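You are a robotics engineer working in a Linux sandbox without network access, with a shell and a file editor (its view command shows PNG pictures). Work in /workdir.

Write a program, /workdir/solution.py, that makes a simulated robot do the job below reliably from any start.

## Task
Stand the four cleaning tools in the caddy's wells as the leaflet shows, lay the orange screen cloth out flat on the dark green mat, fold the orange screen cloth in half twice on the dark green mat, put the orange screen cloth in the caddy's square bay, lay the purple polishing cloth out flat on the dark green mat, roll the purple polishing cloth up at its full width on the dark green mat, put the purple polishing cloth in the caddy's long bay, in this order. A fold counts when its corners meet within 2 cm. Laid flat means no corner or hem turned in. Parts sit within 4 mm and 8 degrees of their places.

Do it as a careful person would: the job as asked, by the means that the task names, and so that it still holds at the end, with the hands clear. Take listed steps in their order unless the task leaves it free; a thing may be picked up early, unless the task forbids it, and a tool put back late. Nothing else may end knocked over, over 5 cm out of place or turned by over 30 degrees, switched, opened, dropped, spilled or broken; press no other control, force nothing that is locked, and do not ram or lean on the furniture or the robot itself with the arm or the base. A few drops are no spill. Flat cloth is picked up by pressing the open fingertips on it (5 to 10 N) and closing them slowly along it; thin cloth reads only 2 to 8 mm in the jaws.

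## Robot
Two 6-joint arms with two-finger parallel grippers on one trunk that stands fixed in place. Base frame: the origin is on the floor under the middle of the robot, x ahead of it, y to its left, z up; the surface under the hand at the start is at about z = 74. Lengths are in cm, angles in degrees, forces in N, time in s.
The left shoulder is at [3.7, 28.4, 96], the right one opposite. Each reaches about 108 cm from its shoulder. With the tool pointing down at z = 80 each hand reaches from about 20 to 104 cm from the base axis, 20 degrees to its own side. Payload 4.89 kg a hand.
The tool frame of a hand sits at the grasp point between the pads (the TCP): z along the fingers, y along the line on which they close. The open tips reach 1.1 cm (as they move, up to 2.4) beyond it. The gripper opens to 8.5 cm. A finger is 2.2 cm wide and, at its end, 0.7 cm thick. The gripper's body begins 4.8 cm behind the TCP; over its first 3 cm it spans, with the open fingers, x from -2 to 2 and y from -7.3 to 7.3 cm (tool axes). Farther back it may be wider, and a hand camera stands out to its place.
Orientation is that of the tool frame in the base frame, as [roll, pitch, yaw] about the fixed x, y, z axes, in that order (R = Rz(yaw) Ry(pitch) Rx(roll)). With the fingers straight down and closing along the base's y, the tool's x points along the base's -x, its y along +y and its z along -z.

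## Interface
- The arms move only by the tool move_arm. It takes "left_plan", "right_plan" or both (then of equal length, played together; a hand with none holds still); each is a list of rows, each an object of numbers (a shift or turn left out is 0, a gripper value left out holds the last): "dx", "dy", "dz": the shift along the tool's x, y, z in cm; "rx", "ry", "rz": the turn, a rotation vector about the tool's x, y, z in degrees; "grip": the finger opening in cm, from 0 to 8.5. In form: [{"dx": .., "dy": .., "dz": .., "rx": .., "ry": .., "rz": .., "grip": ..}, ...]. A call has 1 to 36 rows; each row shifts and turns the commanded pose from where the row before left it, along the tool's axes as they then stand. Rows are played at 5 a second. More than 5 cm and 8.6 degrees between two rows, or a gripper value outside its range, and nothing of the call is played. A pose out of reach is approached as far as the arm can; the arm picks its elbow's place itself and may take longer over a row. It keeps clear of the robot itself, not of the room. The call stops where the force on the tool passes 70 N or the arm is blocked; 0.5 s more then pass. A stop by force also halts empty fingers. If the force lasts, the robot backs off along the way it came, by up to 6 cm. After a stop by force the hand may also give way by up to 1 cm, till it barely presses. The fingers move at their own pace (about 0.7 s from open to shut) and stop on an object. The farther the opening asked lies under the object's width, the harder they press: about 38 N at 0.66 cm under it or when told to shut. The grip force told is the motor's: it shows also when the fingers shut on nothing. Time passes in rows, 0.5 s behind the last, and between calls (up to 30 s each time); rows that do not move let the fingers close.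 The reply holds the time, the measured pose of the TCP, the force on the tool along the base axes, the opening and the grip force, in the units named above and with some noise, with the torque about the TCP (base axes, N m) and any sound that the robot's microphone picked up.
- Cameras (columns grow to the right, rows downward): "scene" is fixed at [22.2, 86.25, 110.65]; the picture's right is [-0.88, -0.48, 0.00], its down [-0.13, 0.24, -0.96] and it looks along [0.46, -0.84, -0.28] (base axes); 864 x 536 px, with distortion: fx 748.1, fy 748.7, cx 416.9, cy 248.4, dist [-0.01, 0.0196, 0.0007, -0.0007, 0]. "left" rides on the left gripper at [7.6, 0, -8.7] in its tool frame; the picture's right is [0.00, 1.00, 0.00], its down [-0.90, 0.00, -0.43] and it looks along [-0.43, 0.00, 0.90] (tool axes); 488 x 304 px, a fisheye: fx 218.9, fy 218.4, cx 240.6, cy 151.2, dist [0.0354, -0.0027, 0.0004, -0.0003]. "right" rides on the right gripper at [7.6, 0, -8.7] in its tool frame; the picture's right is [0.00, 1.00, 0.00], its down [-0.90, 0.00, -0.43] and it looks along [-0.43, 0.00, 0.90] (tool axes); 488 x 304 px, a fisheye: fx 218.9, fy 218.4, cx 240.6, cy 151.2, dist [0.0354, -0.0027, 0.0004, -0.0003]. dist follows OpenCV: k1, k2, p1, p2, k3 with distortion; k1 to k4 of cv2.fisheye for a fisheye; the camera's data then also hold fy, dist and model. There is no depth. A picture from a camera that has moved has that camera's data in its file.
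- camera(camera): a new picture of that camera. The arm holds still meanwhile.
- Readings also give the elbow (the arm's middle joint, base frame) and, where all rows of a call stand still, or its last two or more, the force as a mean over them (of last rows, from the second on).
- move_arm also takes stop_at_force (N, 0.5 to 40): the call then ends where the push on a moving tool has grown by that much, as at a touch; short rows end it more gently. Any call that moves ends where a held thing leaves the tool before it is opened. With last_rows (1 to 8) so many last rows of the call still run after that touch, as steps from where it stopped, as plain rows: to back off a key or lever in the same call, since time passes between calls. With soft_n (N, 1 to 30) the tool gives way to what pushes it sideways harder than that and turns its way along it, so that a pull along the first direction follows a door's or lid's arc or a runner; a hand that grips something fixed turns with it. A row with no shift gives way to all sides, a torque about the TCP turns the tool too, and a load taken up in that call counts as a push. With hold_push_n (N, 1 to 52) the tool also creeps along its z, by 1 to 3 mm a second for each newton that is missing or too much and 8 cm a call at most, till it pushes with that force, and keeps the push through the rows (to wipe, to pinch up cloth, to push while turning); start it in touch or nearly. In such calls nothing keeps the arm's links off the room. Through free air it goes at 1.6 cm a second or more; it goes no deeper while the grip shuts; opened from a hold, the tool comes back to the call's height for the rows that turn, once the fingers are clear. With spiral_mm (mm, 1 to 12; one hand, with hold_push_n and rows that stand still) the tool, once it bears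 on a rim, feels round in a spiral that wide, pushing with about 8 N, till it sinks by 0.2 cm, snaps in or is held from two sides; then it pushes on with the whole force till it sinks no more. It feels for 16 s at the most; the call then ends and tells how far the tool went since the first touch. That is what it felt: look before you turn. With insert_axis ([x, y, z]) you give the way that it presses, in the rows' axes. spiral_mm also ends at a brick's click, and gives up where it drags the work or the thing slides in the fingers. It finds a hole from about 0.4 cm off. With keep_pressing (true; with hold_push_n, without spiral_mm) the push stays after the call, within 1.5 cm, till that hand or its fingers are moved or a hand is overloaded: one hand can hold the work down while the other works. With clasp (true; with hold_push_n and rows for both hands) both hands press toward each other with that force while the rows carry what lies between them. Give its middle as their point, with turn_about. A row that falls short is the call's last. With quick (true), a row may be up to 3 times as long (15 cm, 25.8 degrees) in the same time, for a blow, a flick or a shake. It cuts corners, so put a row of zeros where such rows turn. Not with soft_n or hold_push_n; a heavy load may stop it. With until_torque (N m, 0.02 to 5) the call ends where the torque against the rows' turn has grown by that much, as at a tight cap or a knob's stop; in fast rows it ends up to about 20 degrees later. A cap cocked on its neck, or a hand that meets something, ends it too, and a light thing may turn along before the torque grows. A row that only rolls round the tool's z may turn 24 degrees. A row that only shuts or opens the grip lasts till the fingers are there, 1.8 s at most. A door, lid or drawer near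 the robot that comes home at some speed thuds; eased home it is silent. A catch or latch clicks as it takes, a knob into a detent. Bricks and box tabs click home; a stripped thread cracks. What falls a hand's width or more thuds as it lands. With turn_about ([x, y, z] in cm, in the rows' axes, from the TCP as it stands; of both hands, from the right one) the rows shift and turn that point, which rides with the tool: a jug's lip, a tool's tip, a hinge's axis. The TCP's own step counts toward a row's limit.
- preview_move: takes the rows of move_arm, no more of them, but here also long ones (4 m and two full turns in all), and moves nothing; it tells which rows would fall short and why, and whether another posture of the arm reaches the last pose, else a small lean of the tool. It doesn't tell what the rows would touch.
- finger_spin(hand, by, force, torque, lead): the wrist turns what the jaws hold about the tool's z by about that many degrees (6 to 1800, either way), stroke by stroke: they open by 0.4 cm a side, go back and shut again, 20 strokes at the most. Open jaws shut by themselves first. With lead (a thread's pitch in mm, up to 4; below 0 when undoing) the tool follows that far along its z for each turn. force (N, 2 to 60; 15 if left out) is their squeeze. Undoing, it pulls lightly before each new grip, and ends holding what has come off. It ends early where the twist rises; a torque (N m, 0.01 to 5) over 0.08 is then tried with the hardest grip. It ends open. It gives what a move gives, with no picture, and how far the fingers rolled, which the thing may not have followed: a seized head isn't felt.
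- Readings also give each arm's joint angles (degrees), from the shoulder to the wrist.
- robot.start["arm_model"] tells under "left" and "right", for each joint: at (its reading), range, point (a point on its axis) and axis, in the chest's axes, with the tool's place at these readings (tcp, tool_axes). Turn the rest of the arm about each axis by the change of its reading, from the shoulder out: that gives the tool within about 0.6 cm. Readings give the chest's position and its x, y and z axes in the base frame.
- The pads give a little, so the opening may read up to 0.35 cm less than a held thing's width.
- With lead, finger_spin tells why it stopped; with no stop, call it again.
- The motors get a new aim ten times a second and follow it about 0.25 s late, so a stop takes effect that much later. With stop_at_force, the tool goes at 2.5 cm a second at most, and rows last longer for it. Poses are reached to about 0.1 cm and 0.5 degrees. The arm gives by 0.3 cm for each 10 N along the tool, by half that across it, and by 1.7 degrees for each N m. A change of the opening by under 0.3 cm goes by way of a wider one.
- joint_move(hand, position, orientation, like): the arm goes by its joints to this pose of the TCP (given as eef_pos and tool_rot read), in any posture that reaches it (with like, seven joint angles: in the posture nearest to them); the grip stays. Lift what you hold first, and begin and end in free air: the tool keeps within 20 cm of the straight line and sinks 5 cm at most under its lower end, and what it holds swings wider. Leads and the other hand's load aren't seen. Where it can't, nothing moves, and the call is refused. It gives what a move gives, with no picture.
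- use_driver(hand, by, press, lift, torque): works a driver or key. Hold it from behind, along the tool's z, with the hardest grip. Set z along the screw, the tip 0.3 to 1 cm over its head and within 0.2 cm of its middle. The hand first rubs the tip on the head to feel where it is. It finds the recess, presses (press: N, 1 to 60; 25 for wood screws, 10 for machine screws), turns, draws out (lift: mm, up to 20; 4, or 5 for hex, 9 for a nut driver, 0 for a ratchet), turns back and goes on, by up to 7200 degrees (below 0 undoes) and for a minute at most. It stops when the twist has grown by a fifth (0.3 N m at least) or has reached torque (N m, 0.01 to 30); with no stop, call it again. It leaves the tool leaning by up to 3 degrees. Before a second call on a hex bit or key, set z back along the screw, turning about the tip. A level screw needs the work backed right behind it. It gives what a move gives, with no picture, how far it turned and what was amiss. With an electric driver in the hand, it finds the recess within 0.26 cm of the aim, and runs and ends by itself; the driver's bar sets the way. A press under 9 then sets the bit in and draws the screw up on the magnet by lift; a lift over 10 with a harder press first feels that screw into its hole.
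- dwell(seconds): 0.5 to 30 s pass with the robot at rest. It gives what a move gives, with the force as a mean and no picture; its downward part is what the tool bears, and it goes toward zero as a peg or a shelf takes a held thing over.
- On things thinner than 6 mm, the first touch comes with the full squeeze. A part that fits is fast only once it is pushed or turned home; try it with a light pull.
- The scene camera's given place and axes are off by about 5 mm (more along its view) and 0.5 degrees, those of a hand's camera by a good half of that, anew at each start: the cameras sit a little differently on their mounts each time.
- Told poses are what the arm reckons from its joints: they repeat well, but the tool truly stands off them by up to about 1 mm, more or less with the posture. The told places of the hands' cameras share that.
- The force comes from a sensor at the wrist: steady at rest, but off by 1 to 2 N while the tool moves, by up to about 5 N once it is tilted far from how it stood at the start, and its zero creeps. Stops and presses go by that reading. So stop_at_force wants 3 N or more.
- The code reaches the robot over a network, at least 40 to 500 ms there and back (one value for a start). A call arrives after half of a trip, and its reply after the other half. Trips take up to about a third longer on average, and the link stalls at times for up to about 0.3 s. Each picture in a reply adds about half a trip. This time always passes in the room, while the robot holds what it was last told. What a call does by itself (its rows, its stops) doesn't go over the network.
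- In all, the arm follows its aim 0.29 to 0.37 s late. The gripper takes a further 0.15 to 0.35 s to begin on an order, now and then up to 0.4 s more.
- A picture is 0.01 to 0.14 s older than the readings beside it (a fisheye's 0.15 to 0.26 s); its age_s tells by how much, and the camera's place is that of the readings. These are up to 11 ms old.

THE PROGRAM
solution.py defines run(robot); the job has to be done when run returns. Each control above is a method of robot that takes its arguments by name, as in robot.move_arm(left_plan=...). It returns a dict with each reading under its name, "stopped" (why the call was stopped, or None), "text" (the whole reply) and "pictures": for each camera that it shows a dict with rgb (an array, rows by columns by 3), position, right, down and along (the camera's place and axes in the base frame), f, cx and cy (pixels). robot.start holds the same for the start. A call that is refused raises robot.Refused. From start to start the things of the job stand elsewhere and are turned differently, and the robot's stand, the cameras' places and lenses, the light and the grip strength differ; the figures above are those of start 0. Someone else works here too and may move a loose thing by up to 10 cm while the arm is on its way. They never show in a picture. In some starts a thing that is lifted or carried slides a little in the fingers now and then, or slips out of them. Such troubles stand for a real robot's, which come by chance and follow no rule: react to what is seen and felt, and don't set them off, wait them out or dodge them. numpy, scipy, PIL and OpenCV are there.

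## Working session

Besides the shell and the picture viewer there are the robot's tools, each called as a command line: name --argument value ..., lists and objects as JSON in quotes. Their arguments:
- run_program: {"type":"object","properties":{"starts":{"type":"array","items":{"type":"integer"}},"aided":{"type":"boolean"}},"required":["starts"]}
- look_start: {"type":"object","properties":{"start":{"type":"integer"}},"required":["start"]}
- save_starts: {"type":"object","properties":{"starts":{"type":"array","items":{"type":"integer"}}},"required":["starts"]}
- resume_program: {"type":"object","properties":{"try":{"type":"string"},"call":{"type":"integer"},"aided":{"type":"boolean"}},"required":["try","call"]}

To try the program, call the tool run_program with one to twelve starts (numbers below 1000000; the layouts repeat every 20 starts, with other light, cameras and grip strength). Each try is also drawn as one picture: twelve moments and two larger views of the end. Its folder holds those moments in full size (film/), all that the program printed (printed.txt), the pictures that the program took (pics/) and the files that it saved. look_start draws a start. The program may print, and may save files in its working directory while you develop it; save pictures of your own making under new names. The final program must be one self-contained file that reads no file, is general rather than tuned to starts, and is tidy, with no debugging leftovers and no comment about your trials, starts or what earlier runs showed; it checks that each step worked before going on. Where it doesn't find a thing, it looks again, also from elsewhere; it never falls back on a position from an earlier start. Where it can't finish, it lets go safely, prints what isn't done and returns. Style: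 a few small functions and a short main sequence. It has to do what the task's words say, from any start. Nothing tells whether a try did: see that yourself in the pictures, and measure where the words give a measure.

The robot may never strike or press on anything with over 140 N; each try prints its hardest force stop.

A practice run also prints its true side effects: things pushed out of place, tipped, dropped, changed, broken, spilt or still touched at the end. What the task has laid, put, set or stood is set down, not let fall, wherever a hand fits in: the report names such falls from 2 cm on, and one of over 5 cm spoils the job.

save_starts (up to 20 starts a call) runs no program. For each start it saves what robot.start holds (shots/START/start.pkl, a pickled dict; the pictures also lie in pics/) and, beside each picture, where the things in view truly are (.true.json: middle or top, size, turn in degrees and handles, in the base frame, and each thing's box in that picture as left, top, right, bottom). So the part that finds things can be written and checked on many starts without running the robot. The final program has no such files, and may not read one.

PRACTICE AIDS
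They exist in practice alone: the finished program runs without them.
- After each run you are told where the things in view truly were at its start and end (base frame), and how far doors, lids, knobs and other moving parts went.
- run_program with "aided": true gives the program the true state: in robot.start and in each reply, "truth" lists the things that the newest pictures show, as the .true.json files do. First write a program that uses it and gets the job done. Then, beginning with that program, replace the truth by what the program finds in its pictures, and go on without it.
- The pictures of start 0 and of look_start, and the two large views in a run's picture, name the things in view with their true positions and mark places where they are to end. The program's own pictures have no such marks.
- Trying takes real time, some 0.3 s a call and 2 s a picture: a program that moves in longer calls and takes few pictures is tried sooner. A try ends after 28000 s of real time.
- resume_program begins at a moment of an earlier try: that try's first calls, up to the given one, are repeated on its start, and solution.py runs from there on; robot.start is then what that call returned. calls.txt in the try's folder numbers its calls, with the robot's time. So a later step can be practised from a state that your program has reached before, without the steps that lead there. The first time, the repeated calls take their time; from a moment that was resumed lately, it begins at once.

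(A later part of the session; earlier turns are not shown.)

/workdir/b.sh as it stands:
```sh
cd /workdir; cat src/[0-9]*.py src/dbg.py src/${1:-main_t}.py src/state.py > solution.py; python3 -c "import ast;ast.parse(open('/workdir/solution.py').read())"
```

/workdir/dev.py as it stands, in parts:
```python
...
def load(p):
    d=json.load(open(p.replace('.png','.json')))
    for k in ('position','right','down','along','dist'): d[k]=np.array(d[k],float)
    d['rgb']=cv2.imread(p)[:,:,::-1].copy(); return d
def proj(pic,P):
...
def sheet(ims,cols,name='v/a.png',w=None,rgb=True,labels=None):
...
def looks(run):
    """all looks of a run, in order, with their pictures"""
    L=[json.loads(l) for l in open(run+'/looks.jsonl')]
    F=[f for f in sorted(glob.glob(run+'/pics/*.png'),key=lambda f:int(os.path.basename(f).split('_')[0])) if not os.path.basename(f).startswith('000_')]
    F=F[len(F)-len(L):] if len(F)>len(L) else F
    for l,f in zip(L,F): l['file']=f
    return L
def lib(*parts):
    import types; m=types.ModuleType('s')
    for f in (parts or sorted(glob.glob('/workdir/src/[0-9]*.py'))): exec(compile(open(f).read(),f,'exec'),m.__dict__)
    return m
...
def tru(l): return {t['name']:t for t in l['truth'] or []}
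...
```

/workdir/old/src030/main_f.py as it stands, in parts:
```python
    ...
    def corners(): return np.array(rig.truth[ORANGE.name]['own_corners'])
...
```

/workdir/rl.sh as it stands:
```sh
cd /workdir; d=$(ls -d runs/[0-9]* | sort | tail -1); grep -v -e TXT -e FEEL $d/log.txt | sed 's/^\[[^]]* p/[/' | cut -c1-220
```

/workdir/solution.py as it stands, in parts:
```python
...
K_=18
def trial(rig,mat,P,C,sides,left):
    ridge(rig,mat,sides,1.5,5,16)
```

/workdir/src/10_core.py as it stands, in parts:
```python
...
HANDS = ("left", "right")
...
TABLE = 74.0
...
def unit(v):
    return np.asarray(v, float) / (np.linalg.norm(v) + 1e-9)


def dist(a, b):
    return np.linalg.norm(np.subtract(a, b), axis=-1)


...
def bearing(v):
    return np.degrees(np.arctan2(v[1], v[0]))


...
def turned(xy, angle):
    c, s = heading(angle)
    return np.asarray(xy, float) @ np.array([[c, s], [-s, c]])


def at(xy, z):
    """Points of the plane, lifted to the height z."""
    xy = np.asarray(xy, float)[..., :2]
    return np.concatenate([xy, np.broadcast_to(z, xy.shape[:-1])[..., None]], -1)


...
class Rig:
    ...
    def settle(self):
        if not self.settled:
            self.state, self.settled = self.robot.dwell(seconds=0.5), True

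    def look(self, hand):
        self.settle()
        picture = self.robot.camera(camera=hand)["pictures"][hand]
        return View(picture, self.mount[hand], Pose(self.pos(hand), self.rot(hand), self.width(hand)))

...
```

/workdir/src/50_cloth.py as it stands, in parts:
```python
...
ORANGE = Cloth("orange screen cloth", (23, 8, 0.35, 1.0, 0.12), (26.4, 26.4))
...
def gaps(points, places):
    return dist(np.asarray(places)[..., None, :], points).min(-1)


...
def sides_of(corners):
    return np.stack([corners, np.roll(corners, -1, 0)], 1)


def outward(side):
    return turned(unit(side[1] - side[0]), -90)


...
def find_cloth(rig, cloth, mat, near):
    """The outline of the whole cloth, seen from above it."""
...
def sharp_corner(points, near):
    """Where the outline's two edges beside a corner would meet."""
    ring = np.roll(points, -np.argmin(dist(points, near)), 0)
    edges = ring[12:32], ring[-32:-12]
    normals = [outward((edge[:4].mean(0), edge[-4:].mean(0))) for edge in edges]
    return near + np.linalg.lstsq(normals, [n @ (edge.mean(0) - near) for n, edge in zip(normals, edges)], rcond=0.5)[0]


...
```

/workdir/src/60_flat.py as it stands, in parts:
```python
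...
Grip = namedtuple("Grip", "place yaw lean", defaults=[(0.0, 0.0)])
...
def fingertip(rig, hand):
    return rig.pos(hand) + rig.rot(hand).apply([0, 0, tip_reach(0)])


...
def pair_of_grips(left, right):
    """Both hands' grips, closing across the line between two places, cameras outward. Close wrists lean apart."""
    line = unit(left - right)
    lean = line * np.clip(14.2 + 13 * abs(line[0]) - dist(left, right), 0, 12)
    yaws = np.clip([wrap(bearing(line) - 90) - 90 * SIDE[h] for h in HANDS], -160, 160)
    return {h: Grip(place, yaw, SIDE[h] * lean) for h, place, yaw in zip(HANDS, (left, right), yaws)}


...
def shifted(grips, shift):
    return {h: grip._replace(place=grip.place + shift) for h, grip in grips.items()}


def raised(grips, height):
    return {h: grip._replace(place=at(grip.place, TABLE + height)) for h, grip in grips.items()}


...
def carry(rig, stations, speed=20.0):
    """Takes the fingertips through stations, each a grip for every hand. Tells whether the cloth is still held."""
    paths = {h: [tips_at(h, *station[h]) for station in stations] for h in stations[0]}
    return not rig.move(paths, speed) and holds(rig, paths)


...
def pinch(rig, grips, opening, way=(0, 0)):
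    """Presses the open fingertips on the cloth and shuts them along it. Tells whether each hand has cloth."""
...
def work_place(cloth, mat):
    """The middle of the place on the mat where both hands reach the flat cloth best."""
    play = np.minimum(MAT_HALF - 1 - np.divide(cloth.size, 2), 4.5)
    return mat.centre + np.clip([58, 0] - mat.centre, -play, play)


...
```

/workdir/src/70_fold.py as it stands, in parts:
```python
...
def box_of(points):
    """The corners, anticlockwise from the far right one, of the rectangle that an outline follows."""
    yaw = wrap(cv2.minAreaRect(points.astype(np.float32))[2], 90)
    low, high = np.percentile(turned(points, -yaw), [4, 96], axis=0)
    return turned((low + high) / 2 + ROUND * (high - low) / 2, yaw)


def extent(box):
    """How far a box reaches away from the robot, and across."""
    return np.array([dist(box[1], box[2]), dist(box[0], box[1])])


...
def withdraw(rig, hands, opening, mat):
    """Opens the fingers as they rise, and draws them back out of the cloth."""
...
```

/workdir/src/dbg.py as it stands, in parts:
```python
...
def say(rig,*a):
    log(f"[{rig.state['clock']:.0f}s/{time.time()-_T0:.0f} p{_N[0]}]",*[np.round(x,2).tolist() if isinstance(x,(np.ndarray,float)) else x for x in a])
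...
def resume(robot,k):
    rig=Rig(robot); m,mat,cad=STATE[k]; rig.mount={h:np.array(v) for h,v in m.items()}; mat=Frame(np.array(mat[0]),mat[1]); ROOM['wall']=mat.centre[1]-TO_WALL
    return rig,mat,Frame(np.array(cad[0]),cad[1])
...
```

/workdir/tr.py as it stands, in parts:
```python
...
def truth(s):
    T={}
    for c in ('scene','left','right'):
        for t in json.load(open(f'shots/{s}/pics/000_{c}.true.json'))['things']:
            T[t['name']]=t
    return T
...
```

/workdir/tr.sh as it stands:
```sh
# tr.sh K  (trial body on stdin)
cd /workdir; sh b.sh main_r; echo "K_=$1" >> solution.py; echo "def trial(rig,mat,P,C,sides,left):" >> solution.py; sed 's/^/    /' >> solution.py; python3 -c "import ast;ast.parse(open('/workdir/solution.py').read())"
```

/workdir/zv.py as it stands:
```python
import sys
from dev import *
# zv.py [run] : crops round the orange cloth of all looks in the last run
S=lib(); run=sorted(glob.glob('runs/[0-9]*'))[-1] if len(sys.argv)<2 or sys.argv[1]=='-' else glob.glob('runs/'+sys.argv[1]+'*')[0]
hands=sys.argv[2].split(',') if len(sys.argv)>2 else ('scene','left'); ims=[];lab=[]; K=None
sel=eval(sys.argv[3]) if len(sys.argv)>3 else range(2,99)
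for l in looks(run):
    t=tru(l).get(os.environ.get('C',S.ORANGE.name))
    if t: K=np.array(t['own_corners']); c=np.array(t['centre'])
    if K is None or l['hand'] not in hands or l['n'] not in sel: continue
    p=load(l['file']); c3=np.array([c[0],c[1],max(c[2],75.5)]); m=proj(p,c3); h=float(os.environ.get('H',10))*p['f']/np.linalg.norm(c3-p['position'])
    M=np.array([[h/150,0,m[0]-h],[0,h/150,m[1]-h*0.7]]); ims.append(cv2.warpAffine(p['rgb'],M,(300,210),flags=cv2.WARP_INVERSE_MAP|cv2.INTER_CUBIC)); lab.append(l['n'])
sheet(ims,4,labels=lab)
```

```bash
cd /workdir && for d in runs/03[7-9]* runs/04[0-7]*; do echo "== $d"; sed -n '/^def trial/,$p' $d/solution.py | tail -n +2 | cut -c1-200 | head -4; grep -e "KK" -e "KB" -e pinched $d/log.txt | sed 's/^\[[^]]*\]//' | cut -c1-110 | grep -v -e "KK f1" -e "KK over" -e "KK spinch" -e "KB landed" -e "KB over"| head -9; done; sed -n 186,208p runs/036_start18/calls.txt | cut -c1-100; grep -n -e "orange" -e folded runs/036_start18/log.txt | head -12 | cut -c1-150
```

```text
== runs/037_start14
 pinched [0.2, 0.2] [0.15, 0.07]
 pinched [0.35, 0.24] [0.25, 0.17]
 pinched [0.2, 0.2] [0.4, 0.42]
 pinched [0.79, 0.24] [0.42, 0.25]
 pinched [0.2, 0.24] [0.33, 0.2]
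== runs/038_start14
 pinched [0.24] [0.1]
== runs/039_start14
 pinched [0.24] [0.1]
== runs/040_start18
    side_view(rig,C[2]-left*3)
    carry_fold(rig,sides,4.6,0.5,60,1.2,4.0)
    withdraw(rig,['left'],3,mat); kk(rig,'set',HANDS)
    pin_stroke(rig,C[2]+[2.0,0]-left*5.8,left,4); kk(rig,'end',HANDS)
 KK pinch (70.5,16.0,0.4) (-0.2,-1.0,0.0) (0.6,-26.9,0.4) (0.8,-26.3,0.2) 26.91 1.3
 KK held (70.5,16.0,0.4) (-0.2,-1.0,0.0) (0.6,-26.9,0.4) (0.8,-26.3,0.2) 26.91 1.3
 KK set (70.5,16.0,0.4) (-0.2,-1.0,0.0) (0.6,-26.9,0.4) (0.8,-26.3,0.2) 26.91 1.3
 KK stroked (70.4,15.8,0.4) (-0.2,-1.0,0.0) (0.7,-26.7,0.4) (0.9,-26.1,0.2) 26.71 1.2
 KK end (70.4,15.9,0.4) (-0.2,-1.0,0.0) (0.7,-26.8,0.4) (0.9,-26.2,0.2) 26.81 1.2
== runs/041_start18
    carry_fold(rig,sides,4.6,0.5,60,1.2,4.0)
    withdraw(rig,['left'],3,mat); kk(rig,'set',HANDS)
    pin_stroke(rig,C[2]+[2.0,0]-left*5.8,left,4); kk(rig,'end',HANDS)
 pinched [0.33] [0.12]
 KK pinch (70.5,15.8,0.4) (-0.2,-0.9,0.0) (2.5,-26.4,0.7) (2.0,-25.6,0.0) 26.53 2.5
 KK held (70.5,15.8,0.4) (-0.2,-0.9,0.0) (0.4,-2.7,2.8) (0.8,-4.2,3.0) 5.22 4.4
 KK set (70.5,15.8,0.4) (-0.3,-0.8,0.0) (0.3,0.3,1.1) (0.0,-1.6,0.7) 1.96 2.4
 KK stroked (70.5,15.9,0.4) (-0.3,-0.8,0.1) (0.3,0.5,0.4) (-0.2,-2.1,1.0) 2.71 2.4
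 KK end (70.5,15.9,0.4) (-0.3,-0.8,0.0) (0.3,0.5,0.3) (-0.2,-1.8,0.5) 2.36 2.4
== runs/042_start18
    carry_fold(rig,sides,4.6,0.58,60,1.2,4.0)
    withdraw(rig,['left'],3,mat); kk(rig,'set',['left'])
    stow(rig,mat,inner=4.2)
 pinched [0.33] [0.13]
 KK pinch (70.5,15.9,0.4) (-0.2,-1.0,0.0) (2.2,-26.8,-0.3) (2.6,-25.9,-0.3) 26.89 2.5
 KK held (70.5,15.9,0.4) (-0.2,-1.0,0.0) (0.4,-1.4,2.5) (2.1,-2.8,2.9) 4.55 3.7
 KK set (70.5,15.9,0.4) (-0.3,-0.9,0.0) (0.3,0.1,0.9) (0.8,-1.7,0.7) 2.0 2.8
 pinched [0.79] [0.29]
 KB felt (-5.5,8.2,0.4) (0.3,-0.9,0.0) (1.1,-0.4,0.5) (2.0,-2.2,0.4) 3.03 3.4
== runs/043_start18
    carry_fold(rig,sides,4.6,0.58,60,1.2,4.0)
    withdraw(rig,['left'],3,mat); kk(rig,'set',['left'])
    stow5(rig,mat,7)
 pinched [0.35] [0.13]
 KK pinch (70.5,15.9,0.4) (-0.2,-1.0,0.0) (2.9,-26.6,-0.2) (2.3,-25.8,-0.2) 26.76 2.5
 KK held (70.5,15.9,0.4) (-0.2,-1.0,0.0) (1.0,-2.6,3.1) (1.3,-3.9,3.2) 5.21 4.0
 KK set (70.5,15.9,0.4) (-0.3,-0.9,0.0) (0.3,0.3,1.0) (0.3,-2.2,0.8) 2.51 2.9
 pinched [0.4] [0.31]
 KK up (71.4,14.5,3.8) (1.1,0.1,0.4) (-0.8,1.1,7.0) (1.6,-1.7,8.6) 8.91 13.8
 KB set (-4.3,4.6,0.1) (-1.4,-0.6,0.0) (-1.6,1.8,0.0) (-0.4,0.2,1.6) 2.58 3.9
== runs/044_start18
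    carry_fold(rig,sides,4.6,0.54,60,1.2,3.6)
    withdraw(rig,['left'],3,mat); kk(rig,'set',['left'])
    stow2(rig,mat,5)
 pinched [0.33] [0.12]
 KK pinch (70.5,15.8,0.4) (-0.2,-1.0,0.0) (2.5,-26.6,0.3) (2.1,-25.7,-0.3) 26.72 2.5
 KK held (70.5,15.8,0.4) (-0.2,-1.0,0.0) (0.4,-2.5,2.6) (0.9,-4.1,3.0) 5.16 3.9
 KK set (70.5,15.8,0.4) (-0.2,-1.0,-0.1) (0.3,0.8,1.0) (0.0,-1.1,0.7) 2.17 2.7
 pinched [0.33] [0.26]
 KB set (-2.2,9.6,0.3) (0.5,0.3,0.3) (2.2,0.3,0.9) (0.6,-0.4,0.7) 2.44 3.0
== runs/045_start14
    global PATIENCE; PATIENCE=rig.state['clock']+230
    lay_by_hem(rig,*hem_to_hold(P,ORANGE,np.array([-3,0]),mat),True,ORANGE,mat)
    lay_flat(rig,ORANGE,mat,work_place(ORANGE,mat)); say(rig,'FLAT')
 pinched [0.24, 0.15] [0.17, 0.11]
 pinched [0.29, 0.24] [0.27, 0.14]
 pinched [0.29, 0.2] [0.42, 0.66]
== runs/046_start14
    global PATIENCE; PATIENCE=rig.state['clock']+170
    lay_by_hem(rig,*hem_to_hold(P,ORANGE,np.array([-3,0]),mat),True,ORANGE,mat)
    lay_flat(rig,ORANGE,mat,work_place(ORANGE,mat)); say(rig,'FLAT')
 pinched [0.24, 0.29] [0.18, 0.29]
 pinched [0.35, 0.24] [0.35, 0.19]
== runs/047_start14
    def K(tag):
        rig.settle(); rig.look('scene'); K=np.array(rig.truth[ORANGE.name]['own_corners']); say(rig,tag,K[[1,3]]-[0,0,74],rig.truth[ORANGE.name]['lies_open']); return K
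    for i,secs in ((3,0.5),(3,25),(1,0.5),(1,0.5),(1,25)):
        c=nearest(C,K('k')[i,:2]); out=unit(c-C.mean(0)); g={'left':across(c-out*6.8,out,-1.5 if secs<1 else 0)}
186 360.7 s move_arm
187 364.5 s move_arm
188 365.6 s dwell
189 365.8 s camera
190 370.1 s move_arm
191 371.9 s move_arm
192 375.1 s move_arm
193 376.9 s move_arm
194 380.4 s move_arm
195 384.2 s move_arm
196 385.4 s dwell
197 385.4 s camera
198 389.5 s move_arm
199 391.5 s move_arm
200 396.2 s move_arm
201 403.4 s move_arm
202 405.5 s move_arm
203 407.1 s move_arm
204 410.7 s move_arm
205 414.3 s move_arm
206 415.4 s dwell
207 415.5 s camera
208 417.8 s move_arm
25:[197s/195 p37] orange [14.9] 0.28 0 T [15.1  8.2  5.9 22.7] top 5.5 open 0.33
38:[325s/470 p45] orange [17.5] 0.46 0 T [21.1 22.8 25.  24.5] top 2.6 open 0.46
42:[366s/554 p47] orange [2.0] 0.89 0 T [25.1 25.8 25.2 25. ] top 2.0 open 0.87
44:[385s/576 p48] orange [0.8] 0.98 0 T [26.2 26.5 25.8 25.8] top 0.8 open 0.97
47:[415s/621 p49] ACT folded [13.49, 27.1] [0.31, 0.39, 0.45, 0.4] TF [ 0.7  1.  25.3 25.9 26.3 26.9] top 1.3
50:[449s/692 p51] ACT folded [13.88, 14.82] [0.7, 0.49, 0.5, 1.13] TF [0.8 1.4 2.  2.  2.4 2.6] top 2.4
73:[588s/979 p59] orange [18.4] 0.27 0 T [1.2 4.2 8.3 4.6] top 3.5 open 0.27
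86:[713s/1336 p67] orange [17.0] 0.41 0 T [21.4 20.  24.1  9.6] top 3.3 open 0.41
90:[756s/1424 p69] orange [9.0] 0.68 0 T [23.4 25.6 24.3 19.5] top 2.2 open 0.67
95:[800s/1504 p71] orange [3.0] 0.87 0 T [22.9 25.7 24.2 26.4] top 2.3 open 0.86
98:[820s/1523 p72] orange [2.2] 0.91 0 T [24.8 25.9 24.4 26.6] top 2.0 open 0.9
100:[838s/1539 p73] orange [2.5] 0.92 0 T [25.3 24.7 25.8 26.4] top 2.2 open 0.89
```

```bash
cd /workdir && cat src/10_core.py | sed -n 1,166p
```

```text
"""Packs the cleaning caddy: four tools in their wells, one cloth folded, one rolled.

Lengths are in cm and angles in degrees, in the robot's base frame unless said otherwise.
"""
from collections import namedtuple
from itertools import permutations

import cv2
import numpy as np
from scipy import ndimage
from scipy.optimize import least_squares
from scipy.spatial.transform import Rotation

HANDS = ("left", "right")
SIDE = {"left": 1, "right": -1}
BASE = {"left": (6.0, 42.0), "right": (6.0, -42.0)}      # where each arm's first axis stands
TABLE = 74.0
TRAVEL = TABLE + 22          # a height of the TCP that clears all that stands on the table
TO_WALL = 76.0               # from the mat's middle to the wall on the right
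ROOM = {"wall": -np.inf}     # that wall's y, once the mat is found
OPEN = 8.5
UP = np.array([0.0, 0.0, 1.0])
PATIENCE = 4000              # seconds after which a cloth that will not lie flat is given up
CHANCE = np.random.default_rng(0)           # varies repeated tries


class Failed(Exception):
    """A step could not be done."""


# ---------------------------------------------------------------- geometry

def unit(v):
    return np.asarray(v, float) / (np.linalg.norm(v) + 1e-9)


def dist(a, b):
    return np.linalg.norm(np.subtract(a, b), axis=-1)


def heading(angle):
    return np.array([np.cos(np.radians(angle)), np.sin(np.radians(angle))])


def bearing(v):
    return np.degrees(np.arctan2(v[1], v[0]))


def wrap(angle, period=360):
    return (angle + period / 2) % period - period / 2


def turned(xy, angle):
    c, s = heading(angle)
    return np.asarray(xy, float) @ np.array([[c, s], [-s, c]])


def at(xy, z):
    """Points of the plane, lifted to the height z."""
    xy = np.asarray(xy, float)[..., :2]
    return np.concatenate([xy, np.broadcast_to(z, xy.shape[:-1])[..., None]], -1)


# ---------------------------------------------------------------- arms

DOWN = Rotation.from_euler("y", 180, degrees=True)
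Pose = namedtuple("Pose", "pos rot grip", defaults=(None, None, None))


def leaning(towards, angle):
    """The turn that tips what is upright towards a level direction."""
    return Rotation.from_rotvec(np.cross(UP, at(unit(towards), 0)) * angle, degrees=True)


def facing(yaw=0.0, lean=0.0):
    """Fingers down and camera looking along yaw, the wrist leaning that way by lean."""
    return leaning(heading(yaw), lean) * Rotation.from_euler("z", yaw, degrees=True) * DOWN


def lean_and_yaw(rot):
    q = (rot * DOWN.inv()).as_quat()
    yaw = wrap(2 * np.degrees(np.arctan2(q[2], q[3])))
    return np.append((rot * facing(yaw).inv()).as_rotvec(degrees=True), yaw)


class Rig:
    """The robot, moved by poses in the base frame."""

    def __init__(self, robot):
        self.robot, self.state, self.settled, self.caddy = robot, robot.start, False, None
        self.loose = np.zeros(2)            # the way in which the loose end of the cloth at hand lies
        self.mount = {hand: np.zeros(6) for hand in HANDS}
        self.asked = {hand: self.width(hand) if self.state[hand + "_grip_force"] < 5 else 0.0 for hand in HANDS}

    def pos(self, hand):
        return np.array(self.state[hand + "_eef_pos"], float)

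    def rot(self, hand):
        return Rotation.from_euler("xyz", self.state[hand + "_tool_rot"], degrees=True)

    def width(self, hand):
        return self.state[hand + "_grip_width"]

    def force(self, hand):
        return np.array(self.state.get(hand + "_mean force", self.state[hand + "_contact_force"]), float)

    def settle(self):
        if not self.settled:
            self.state, self.settled = self.robot.dwell(seconds=0.5), True

    def look(self, hand):
        self.settle()
        picture = self.robot.camera(camera=hand)["pictures"][hand]
        return View(picture, self.mount[hand], Pose(self.pos(hand), self.rot(hand), self.width(hand)))

    def rows(self, paths, speed):
        """Rows that take the hands through their poses in step; a wrist never turns round the back."""
        now = {h: (self.pos(h), lean_and_yaw(self.rot(h)), self.asked[h]) for h in paths}
        rows = {h: [] for h in paths}
        for poses in zip(*paths.values()):
            goal = {h: (now[h][0] if p.pos is None else np.asarray(p.pos, float),
                        now[h][1] if p.rot is None else lean_and_yaw(p.rot),
                        now[h][2] if p.grip is None else p.grip) for h, p in zip(paths, poses)}
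            count = int(max(max(dist(now[h][0], goal[h][0]) * 5 / speed,
                                (dist(now[h][1][:3], goal[h][1][:3]) + abs(now[h][1][3] - goal[h][1][3])) / 8.5)
                            for h in paths)) + 1
            for h in paths:
                places, angles, grips = (np.linspace(a, b, count + 1) for a, b in zip(now[h], goal[h]))
                rots = [Rotation.from_rotvec(a[:3], degrees=True) * facing(a[3]) for a in angles]
                for i in range(count):
                    back = rots[i].inv()
                    step = [*back.apply(places[i + 1] - places[i]), *(back * rots[i + 1]).as_rotvec(degrees=True),
                            np.clip(grips[i + 1], 0, OPEN)]
                    rows[h].append(dict(zip(("dx", "dy", "dz", "rx", "ry", "rz", "grip"), map(float, step))))
            now = goal
        return rows

    def play(self, rows, **options):
        """Plays rows for the named hands. Tells why it stopped, if it did."""
        for first in range(0, len(next(iter(rows.values()))), 36):
            part = {h: r[first:first + 36] for h, r in rows.items()}
            self.state = self.robot.move_arm(**{h + "_plan": r for h, r in part.items()}, **options)
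            self.settled = False
            self.asked.update({h: row["grip"] for h in part for row in part[h] if "grip" in row})
            if self.state["stopped"]:
                break
        return self.state["stopped"]

    def move(self, paths, speed=24.0, **options):
        """Takes each named hand through its pose or list of poses. Tells why it didn't get there, if it didn't."""
        paths = {h: [p] if isinstance(p, Pose) else p for h, p in paths.items()}
        stopped = self.play(self.rows(paths, speed), **options)
        short = not options and any(p[-1].pos is not None and dist(p[-1].pos, self.pos(h)) > 2 for h, p in paths.items())
        if short: log('   SHORT', self.state['clock'], [(p[-1].pos, self.pos(h)) for h, p in paths.items()])  #DEV
        return stopped or ("fell short" if short else None)

    def grip(self, hands, opening, rows, **options):
        """Brings the fingers of one hand, or of several, to an opening over so many rows."""
        hands = [hands] if hands in HANDS else hands
        return self.play({h: [{"grip": float(g)} for g in np.linspace(min(self.width(h), OPEN), opening, rows + 1)[1:]]
                          for h in hands}, **options)

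    def still(self, hand, rows, **options):
        return self.play({hand: [{}] * rows}, **options)
```

```bash
cd /workdir && cat > src/main_r.py <<'E'
PATIENCE=690
def kk(rig,tag,hands=()):
    rig.settle(); rig.look('scene'); K=np.array(rig.truth[ORANGE.name]['own_corners'])
    if tag=='f1':
        L=sorted(range(4),key=lambda i:K[i,0]); rig.order=sorted(L[:2],key=lambda i:-rig.F[i,:2]@rig.under)+sorted(L[2:],key=lambda i:rig.F[i,:2]@rig.under)
    if not hasattr(rig,'F'): rig.F=K
    K=K[getattr(rig,'order',[0,1,2,3])]; f=lambda v:'('+','.join(f'{x:.1f}' for x in v)+')'
    say(rig,'KK',tag,f(K[0]-[0,0,74]),*[f(K[i]-K[0]) for i in (1,2,3)],float(dist(K[:,None,:2],K[:,:2]).max()),float(dist(K[:,None],K).max()),rig.truth[ORANGE.name]['top_z']-74)
    for h in hands: rig.look(h)
def fold1(rig,corners,mat,turn=90):
    sides=sides_of(corners); out=outward(sides[0 if dist(corners[0],corners[2])>dist(corners[1],corners[3]) else 2]); rig.under=-out
    crease=(sides[0][::-1]+sides[2])/2-out*0.35; reach=dist(*crease)/2-3.5; line=unit(crease[0]-crease[1]); mid=crease.mean(0)
    def abreast(place,angle,height):
        o=turned(line,angle)*reach
        return {h:Grip(at(g.place,TABLE+height),bearing(line)-180+angle,g.lean) for h,g in pair_of_grips(place+o,place-o).items()}
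    if pinch(rig,abreast(mid,0,0),3.4):
        turn=turn+90-bearing(line); out=turned(out,turn); spot=work_place(ORANGE,mat); rig.loose=-out
        way=((-16,13),(-6,9.5),(0.5,5.5),(4,2.5),(5.5,1))
        carry(rig,[abreast(mid,0,14)]+[abreast(mid+(spot-out*16-mid)*s,turn*s,15) for s in np.linspace(0,1,7)[1:]]+[abreast(spot+out*a,turn,h) for a,h in way],speed=10)
        kk(rig,'down1')
    withdraw(rig,HANDS,3,mat)
def fold2(rig,corners,mat,depth=4.6,half=4.4,tilt=60,rest=1.2,short=0.8):
    sides=sides_of(corners); out=outward(sides[0]); line=turned(out,90)
    def ends(p): return pair_of_grips(p+line*half,p-line*half)
    grips={h:g._replace(lean=g.lean+out*2.4) for h,g in ends(sides[0].mean(0)+out*(0.8-depth)/2).items()}
    pinch(rig,grips,depth+0.8,out); kk(rig,'pinch',HANDS)
    start,goal=np.mean([fingertip(rig,h)[:2] for h in HANDS],0),sides[2].mean(0)+out*(depth-short)
    arc=((0,1.5),(0.15,5.4),(0.4,9),(0.6,9),(0.95,4.3),(1,rest))
    carry(rig,[{h:Grip(at(g.place,TABLE+z),g.yaw,g.lean-out*tilt*s) for h,g in ends(start+(goal-start)*s).items()} for s,z in arc],speed=8); kk(rig,'held',HANDS)
    withdraw(rig,HANDS,3,mat)
def see(rig,mat,tag):
    P=find_cloth(rig,ORANGE,mat,work_place(ORANGE,mat)); kk(rig,tag); say(rig,'box',extent(box_of(P)),gaps(P,box_of(P)))
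    return P,np.array([sharp_corner(P,c) for c in box_of(P)])
def main(robot):
    rig,mat,rig.caddy=resume(robot,K_); rig.cloth=ORANGE.name
    try: trial(rig,mat)
    except Failed as e: say(rig,e)
E
sed -i 's/def trial(rig,mat,P,C,sides,left)/def trial(rig,mat)/' tr.sh
sh tr.sh 18 <<'E'
fold1(rig,see(rig,mat,'flat')[1],mat)
fold2(rig,see(rig,mat,'f1')[1],mat)
see(rig,mat,'f2')
E
```

```text
(no output)
```

resume_program --try "036_start18" --call 197 --aided true

```text
start 18: the program ran to its end; ended at 457 s after 37 calls; force stops 0; side effects: none; picture: runs/050_start18/film.png
truly, at the start (base frame, cm): cleaning caddy middle [72.4, -34.1, 75.7], turned -95.0 degrees; swab tube middle [77.5, -6.0, 78.2], turned -124.0 degrees; screen cleaner bottle middle [65.3, -13.0, 80.2], turned 72.0 degrees; keyboard brush middle [70.7, -16.0, 80.0], turned -90.0 degrees; air blower middle [92.1, -14.9, 80.3], turned 2.0 degrees; orange screen cloth middle [67.4, 43.4, 76.1], its own corners [[70.4, 44.3, 74.1], [72.1, 36.3, 74.1], [69.4, 31.6, 76.4], [56.5, 50.1, 74.2]], 33% lying open; dark green mat top [74.8, 7.0, 74.0], turned -90.0 degrees; caddy's square bay top [66.4, -29.3, 74.4], turned -95.0 degrees; purple polishing cloth middle [90.8, 45.7, 75.9], its own corners [[86.8, 42.5, 74.1], [91.2, 36.1, 76.7], [98.4, 41.6, 74.1], [89.6, 49.5, 80.1]], 30% lying open; caddy's long bay top [71.6, -42.8, 74.4], turned -95.0 degrees
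truly, at the end (base frame, cm): cleaning caddy middle [72.3, -33.9, 75.7], turned -94.0 degrees; swab tube middle [78.1, -28.0, 78.6], turned -121.0 degrees; screen cleaner bottle middle [85.4, -25.0, 80.6], turned 76.0 degrees; keyboard brush middle [77.5, -36.3, 80.4], turned -90.0 degrees; air blower middle [84.2, -32.7, 80.7], turned 12.0 degrees; orange screen cloth middle [62.7, 2.0, 74.8], its own corners [[57.5, 9.4, 74.1], [58.7, 9.3, 74.1], [58.2, 6.9, 76.0], [57.4, 7.4, 75.9]], 26% lying open; dark green mat top [74.8, 7.0, 74.0], turned -90.0 degrees; caddy's square bay top [66.2, -29.2, 74.4], turned -94.0 degrees; purple polishing cloth middle [90.8, 45.7, 75.9], its own corners [[86.8, 42.5, 74.1], [91.2, 36.1, 76.7], [98.4, 41.6, 74.1], [89.6, 49.5, 80.1]], 30% lying open; caddy's long bay top [71.6, -42.6, 74.4], turned -94.0 degrees
```

```bash
cd /workdir && sh rl.sh; H=15 python3 zv.py - scene,left,right "range(0,20)"
```

```text
[2] KK flat (90.0,16.3,0.1) (-26.5,-1.1,0.0) (-26.0,-26.9,0.2) (-0.2,-26.2,0.0) 37.41 37.41 0.8
[2] box [26.53, 26.5] [0.83, 0.26, 0.91, 0.39]
[2] pinched [0.2, 0.15] [0.1, 0.12]
[3] KK down1 (56.8,9.0,0.1) (1.1,-0.1,0.0) (27.1,-1.3,0.2) (26.1,-0.6,0.7) 27.13 27.13 2.1
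[5] KK f1 (56.8,9.0,0.1) (1.1,-0.1,0.0) (27.1,-1.3,0.1) (26.0,-0.5,0.5) 27.13 27.13 1.7
[5] box [27.03, 13.49] [0.46, 1.08, 0.4, 0.42]
[5] pinched [0.44, 0.35] [0.2, 0.25]
[6] KK pinch (57.5,9.3,0.1) (1.1,-0.1,0.0) (22.4,-1.7,0.0) (22.2,-1.8,0.2) 22.46 22.46 2.6
[9] KK held (57.7,9.4,0.1) (1.1,-0.1,0.0) (3.6,-2.9,1.0) (2.7,-2.6,1.3) 4.62 4.73 3.5
[13] KK f2 (57.5,9.4,0.1) (1.2,-0.1,0.0) (0.7,-2.5,1.9) (-0.1,-2.0,1.8) 2.6 3.22 3.5
[13] box [14.18, 14.09] [0.75, 0.81, 1.6, 1.64]
```

View /workdir/v/a.png

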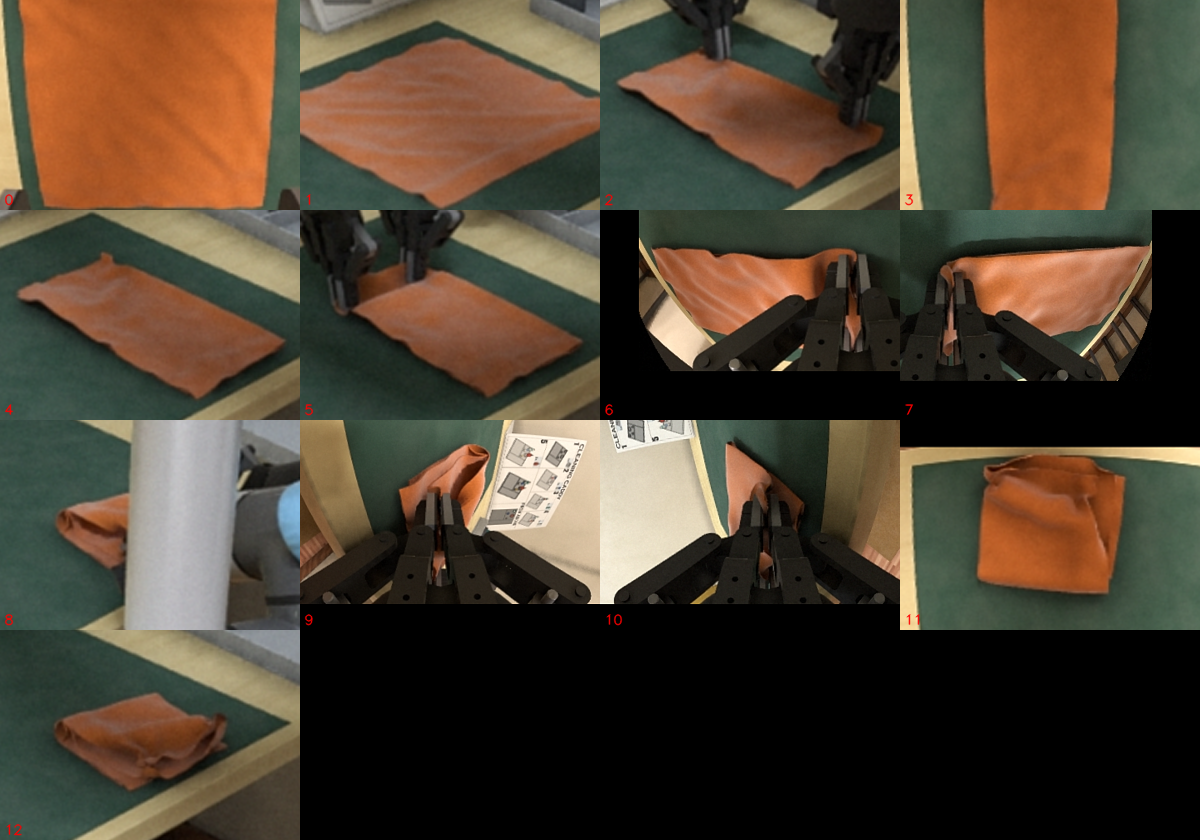

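```bash
cd /workdir && cat >> src/main_r.py <<'E'
def ridge2(rig,corners,mat,opening=6,half=4.4,bias=0.35,fw=1):
    sides=sides_of(corners); out=outward(sides[0])*fw; line=turned(outward(sides[0]),90); mid=corners.mean(0)-out*bias
    grips=pair_of_grips(mid+line*half,mid-line*half)
    pinch(rig,grips,opening); kk(rig,'pinch',HANDS)
    carry(rig,[raised(grips,14)],speed=8); kk(rig,'up',HANDS)
    way=((-16,13),(-6,9),(0.5,5.5),(4,2.5),(5.5,1))
    carry(rig,[raised(shifted(grips,out*a),h) for a,h in way],speed=10); kk(rig,'held')
    withdraw(rig,HANDS,3,mat)
E
sh tr.sh 18 <<'E'
fold1(rig,see(rig,mat,'flat')[1],mat)
ridge2(rig,see(rig,mat,'f1')[1],mat)
see(rig,mat,'f2')
E
```

```text
(no output)
```

resume_program --try "036_start18" --call 197 --aided true

```text
start 18: the program ran to its end; ended at 475 s after 40 calls; force stops 0; side effects: none; picture: runs/051_start18/film.png
truly, at the start (base frame, cm): cleaning caddy middle [72.4, -34.1, 75.7], turned -95.0 degrees; swab tube middle [77.5, -6.0, 78.2], turned -124.0 degrees; screen cleaner bottle middle [65.3, -13.0, 80.2], turned 72.0 degrees; keyboard brush middle [70.7, -16.0, 80.0], turned -90.0 degrees; air blower middle [92.1, -14.9, 80.3], turned 2.0 degrees; orange screen cloth middle [67.4, 43.4, 76.1], its own corners [[70.4, 44.3, 74.1], [72.1, 36.3, 74.1], [69.4, 31.6, 76.4], [56.5, 50.1, 74.2]], 33% lying open; dark green mat top [74.8, 7.0, 74.0], turned -90.0 degrees; caddy's square bay top [66.4, -29.3, 74.4], turned -95.0 degrees; purple polishing cloth middle [90.8, 45.7, 75.9], its own corners [[86.8, 42.5, 74.1], [91.2, 36.1, 76.7], [98.4, 41.6, 74.1], [89.6, 49.5, 80.1]], 30% lying open; caddy's long bay top [71.6, -42.8, 74.4], turned -95.0 degrees
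truly, at the end (base frame, cm): cleaning caddy middle [72.3, -33.9, 75.7], turned -94.0 degrees; swab tube middle [78.1, -28.0, 78.6], turned -121.0 degrees; screen cleaner bottle middle [85.4, -25.0, 80.6], turned 76.0 degrees; keyboard brush middle [77.5, -36.3, 80.4], turned -90.0 degrees; air blower middle [84.2, -32.7, 80.7], turned 12.0 degrees; orange screen cloth middle [71.6, 2.0, 74.5], its own corners [[66.1, 9.5, 74.1], [63.6, 6.5, 74.7], [64.0, 6.7, 74.5], [66.4, 8.2, 74.2]], 28% lying open; dark green mat top [74.8, 7.0, 74.0], turned -90.0 degrees; caddy's square bay top [66.2, -29.2, 74.4], turned -94.0 degrees; purple polishing cloth middle [90.8, 45.7, 75.9], its own corners [[86.8, 42.5, 74.1], [91.2, 36.1, 76.7], [98.4, 41.6, 74.1], [89.6, 49.5, 80.1]], 30% lying open; caddy's long bay top [71.6, -42.6, 74.4], turned -94.0 degrees
```

```bash
cd /workdir && sh rl.sh; H=13 python3 zv.py - scene,left,right "range(4,20)"
```

```text
[2] KK flat (90.0,16.3,0.1) (-26.5,-1.1,0.0) (-26.0,-26.9,0.2) (-0.2,-26.2,0.0) 37.41 37.41 0.8
[2] box [26.49, 26.51] [0.8, 0.21, 0.95, 0.39]
[2] pinched [0.2, 0.15] [0.11, 0.11]
[3] KK down1 (57.2,9.0,0.1) (0.4,-0.7,0.0) (26.8,-1.4,0.0) (25.3,-2.6,0.2) 26.84 26.84 2.8
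[5] KK f1 (57.2,9.0,0.1) (0.4,-0.7,0.0) (26.8,-1.4,0.0) (25.3,-2.5,0.2) 26.84 26.84 2.8
[5] box [26.99, 13.4] [0.94, 0.86, 0.22, 0.31]
[5] pinched [0.4, 0.33] [0.32, 0.29]
[6] KK pinch (59.8,8.9,0.1) (-0.4,-0.7,0.0) (22.1,-1.9,0.0) (20.5,-2.9,0.2) 22.53 22.53 2.9
[9] KK up (68.4,10.3,5.7) (0.0,-3.8,-4.0) (2.4,-3.4,-4.0) (2.4,-3.0,-2.4) 4.16 5.77 16.3
[12] KK held (66.1,9.6,0.1) (-2.6,-3.0,0.5) (-2.1,-2.8,0.4) (0.4,-1.3,0.0) 3.97 4.0 3.8
[14] KK f2 (66.1,9.5,0.1) (-2.5,-3.0,0.6) (-2.1,-2.8,0.4) (0.3,-1.3,0.1) 3.91 3.95 2.3
[14] box [15.38, 14.5] [0.75, 1.2, 2.32, 1.52]
```

View /workdir/v/a.png

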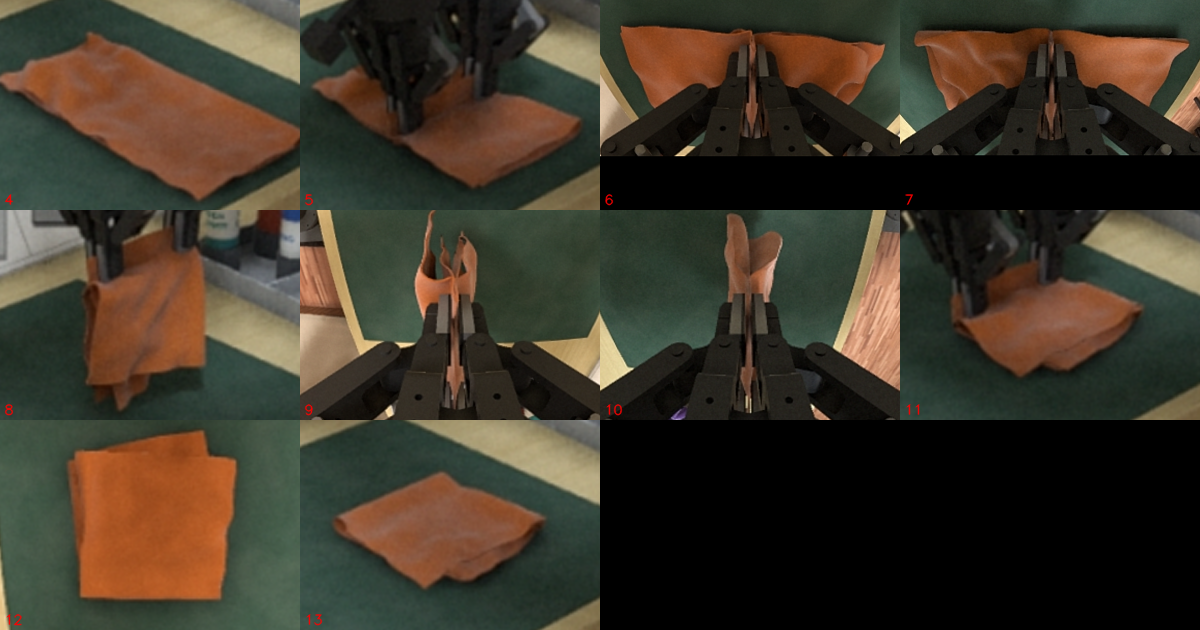

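```bash
cd /workdir && sed -i "s/say(rig,'KK',tag,/say(rig,'KK',tag,[rig.width(h) for h in HANDS],/" src/main_r.py && sh tr.sh 18 <<'E'
fold1(rig,see(rig,mat,'flat')[1],mat)
ridge2(rig,see(rig,mat,'f1')[1],mat,8.2)
see(rig,mat,'f2')
E
```

```text
(no output)
```

resume_program --try "036_start18" --call 197 --aided true

```text
start 18: the program ran to its end; ended at 474 s after 40 calls; force stops 0; side effects: none; picture: runs/052_start18/film.png
truly, at the start (base frame, cm): cleaning caddy middle [72.4, -34.1, 75.7], turned -95.0 degrees; swab tube middle [77.5, -6.0, 78.2], turned -124.0 degrees; screen cleaner bottle middle [65.3, -13.0, 80.2], turned 72.0 degrees; keyboard brush middle [70.7, -16.0, 80.0], turned -90.0 degrees; air blower middle [92.1, -14.9, 80.3], turned 2.0 degrees; orange screen cloth middle [67.4, 43.4, 76.1], its own corners [[70.4, 44.3, 74.1], [72.1, 36.3, 74.1], [69.4, 31.6, 76.4], [56.5, 50.1, 74.2]], 33% lying open; dark green mat top [74.8, 7.0, 74.0], turned -90.0 degrees; caddy's square bay top [66.4, -29.3, 74.4], turned -95.0 degrees; purple polishing cloth middle [90.8, 45.7, 75.9], its own corners [[86.8, 42.5, 74.1], [91.2, 36.1, 76.7], [98.4, 41.6, 74.1], [89.6, 49.5, 80.1]], 30% lying open; caddy's long bay top [71.6, -42.8, 74.4], turned -95.0 degrees
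truly, at the end (base frame, cm): cleaning caddy middle [72.3, -33.9, 75.7], turned -94.0 degrees; swab tube middle [78.1, -28.0, 78.6], turned -121.0 degrees; screen cleaner bottle middle [85.4, -25.0, 80.6], turned 76.0 degrees; keyboard brush middle [77.5, -36.3, 80.4], turned -90.0 degrees; air blower middle [84.2, -32.7, 80.7], turned 12.0 degrees; orange screen cloth middle [72.5, 2.5, 74.6], its own corners [[66.3, 8.4, 74.4], [67.5, 8.5, 74.5], [64.8, 8.0, 74.1], [68.6, 10.4, 75.2]], 29% lying open; dark green mat top [74.8, 7.0, 74.0], turned -90.0 degrees; caddy's square bay top [66.2, -29.2, 74.4], turned -94.0 degrees; purple polishing cloth middle [90.8, 45.7, 75.9], its own corners [[86.8, 42.5, 74.1], [91.2, 36.1, 76.7], [98.4, 41.6, 74.1], [89.6, 49.5, 80.1]], 30% lying open; caddy's long bay top [71.6, -42.6, 74.4], turned -94.0 degrees
```

```bash
cd /workdir && sh rl.sh; H=13 python3 zv.py - scene,left,right "range(2,20)"
```

```text
[2] KK flat [8.51, 8.51] (90.0,16.3,0.1) (-26.5,-1.1,0.0) (-26.0,-26.9,0.2) (-0.2,-26.2,0.0) 37.41 37.41 0.8
[2] box [26.54, 26.48] [0.81, 0.21, 0.92, 0.41]
[2] pinched [0.2, 0.2] [0.1, 0.13]
[3] KK down1 [0.2, 0.2] (56.5,8.7,0.1) (1.6,0.0,0.0) (27.5,-1.2,0.3) (26.3,-0.2,0.5) 27.53 27.53 2.1
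[5] KK f1 [8.51, 8.51] (56.5,8.7,0.1) (1.6,0.0,0.0) (27.5,-1.2,0.1) (26.2,-0.1,0.0) 27.53 27.53 1.7
[5] box [27.33, 13.67] [0.43, 1.59, 0.64, 0.65]
[5] pinched [0.79, 0.4] [0.35, 0.29]
[6] KK pinch [0.79, 0.4] (60.6,8.1,0.1) (1.1,0.3,0.0) (21.4,-1.3,0.0) (18.7,0.8,0.0) 21.44 21.44 3.1
[9] KK up [0.77, 0.35] (68.8,7.8,4.6) (1.0,-0.1,0.7) (3.2,-0.7,-2.7) (2.6,1.7,0.5) 3.28 4.24 16.5
[12] KK held [0.77, 0.35] (66.2,8.3,0.3) (1.4,0.2,0.1) (-1.4,-0.3,-0.2) (2.4,2.1,0.8) 4.49 4.6 4.1
[14] KK f2 [8.51, 8.51] (66.3,8.4,0.4) (1.2,0.1,0.1) (-1.5,-0.4,-0.3) (2.3,2.0,0.8) 4.49 4.63 2.3
[14] box [15.02, 15.36] [1.06, 1.45, 2.56, 1.77]
```

View /workdir/v/a.png

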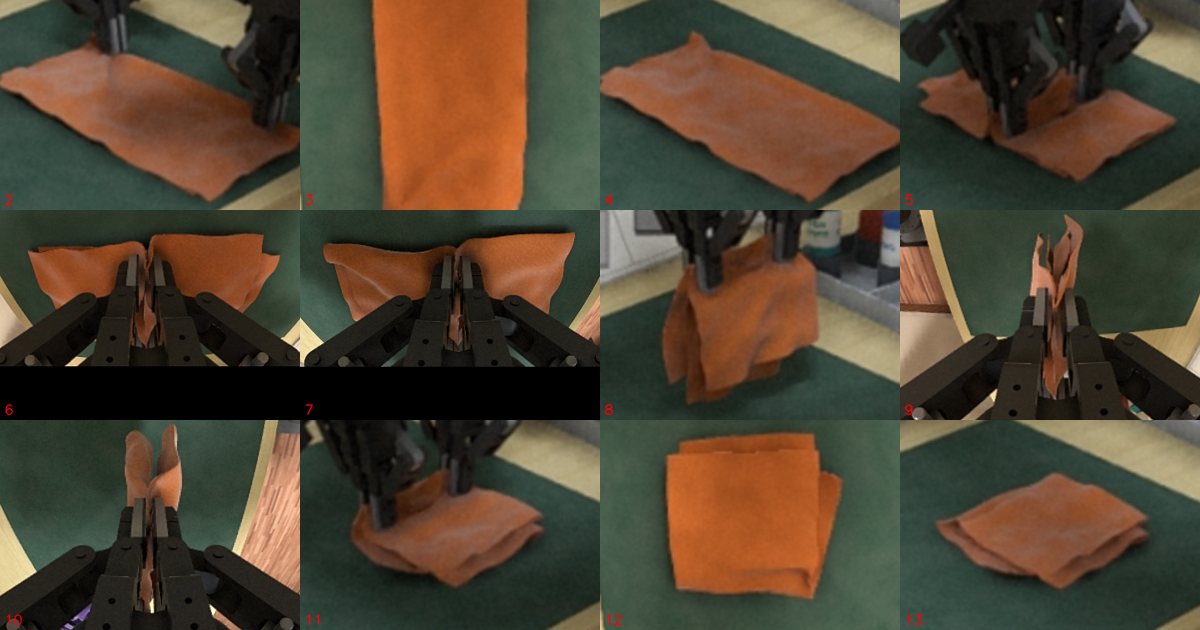

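```bash
cd /workdir && cat > pk2.py <<'E'
import sys
from dev import *
S=lib(); ims=[];lab=[]
for run in sorted(glob.glob('runs/048_*')):
  for l in looks(run):
    t=tru(l).get(S.ORANGE.name)
    if t and l['hand']=='left' and 'peek' in l['by']:
      K=np.array(t['own_corners']); p=load(l['file']); c3=K.mean(0); m=proj(p,c3); h=6*p['f']/np.linalg.norm(c3-p['position'])
      M=np.array([[h/120,0,m[0]-h],[0,h/120,m[1]-h*0.8]]); im=cv2.warpAffine(p['rgb'],M,(240,192),flags=cv2.WARP_INVERSE_MAP|cv2.INTER_CUBIC)
      for k in K:
        q=(proj(p,k)-[m[0]-h,m[1]-h*.8])*120/h; cv2.circle(im,tuple(int(x) for x in q),2,(0,255,255),-1)
      ims.append(im); lab.append(run[-2:]+':'+str(l['n']))
sheet(ims[:20],5,labels=lab[:20])
E
python3 pk2.py
```

```text
(no output)
```

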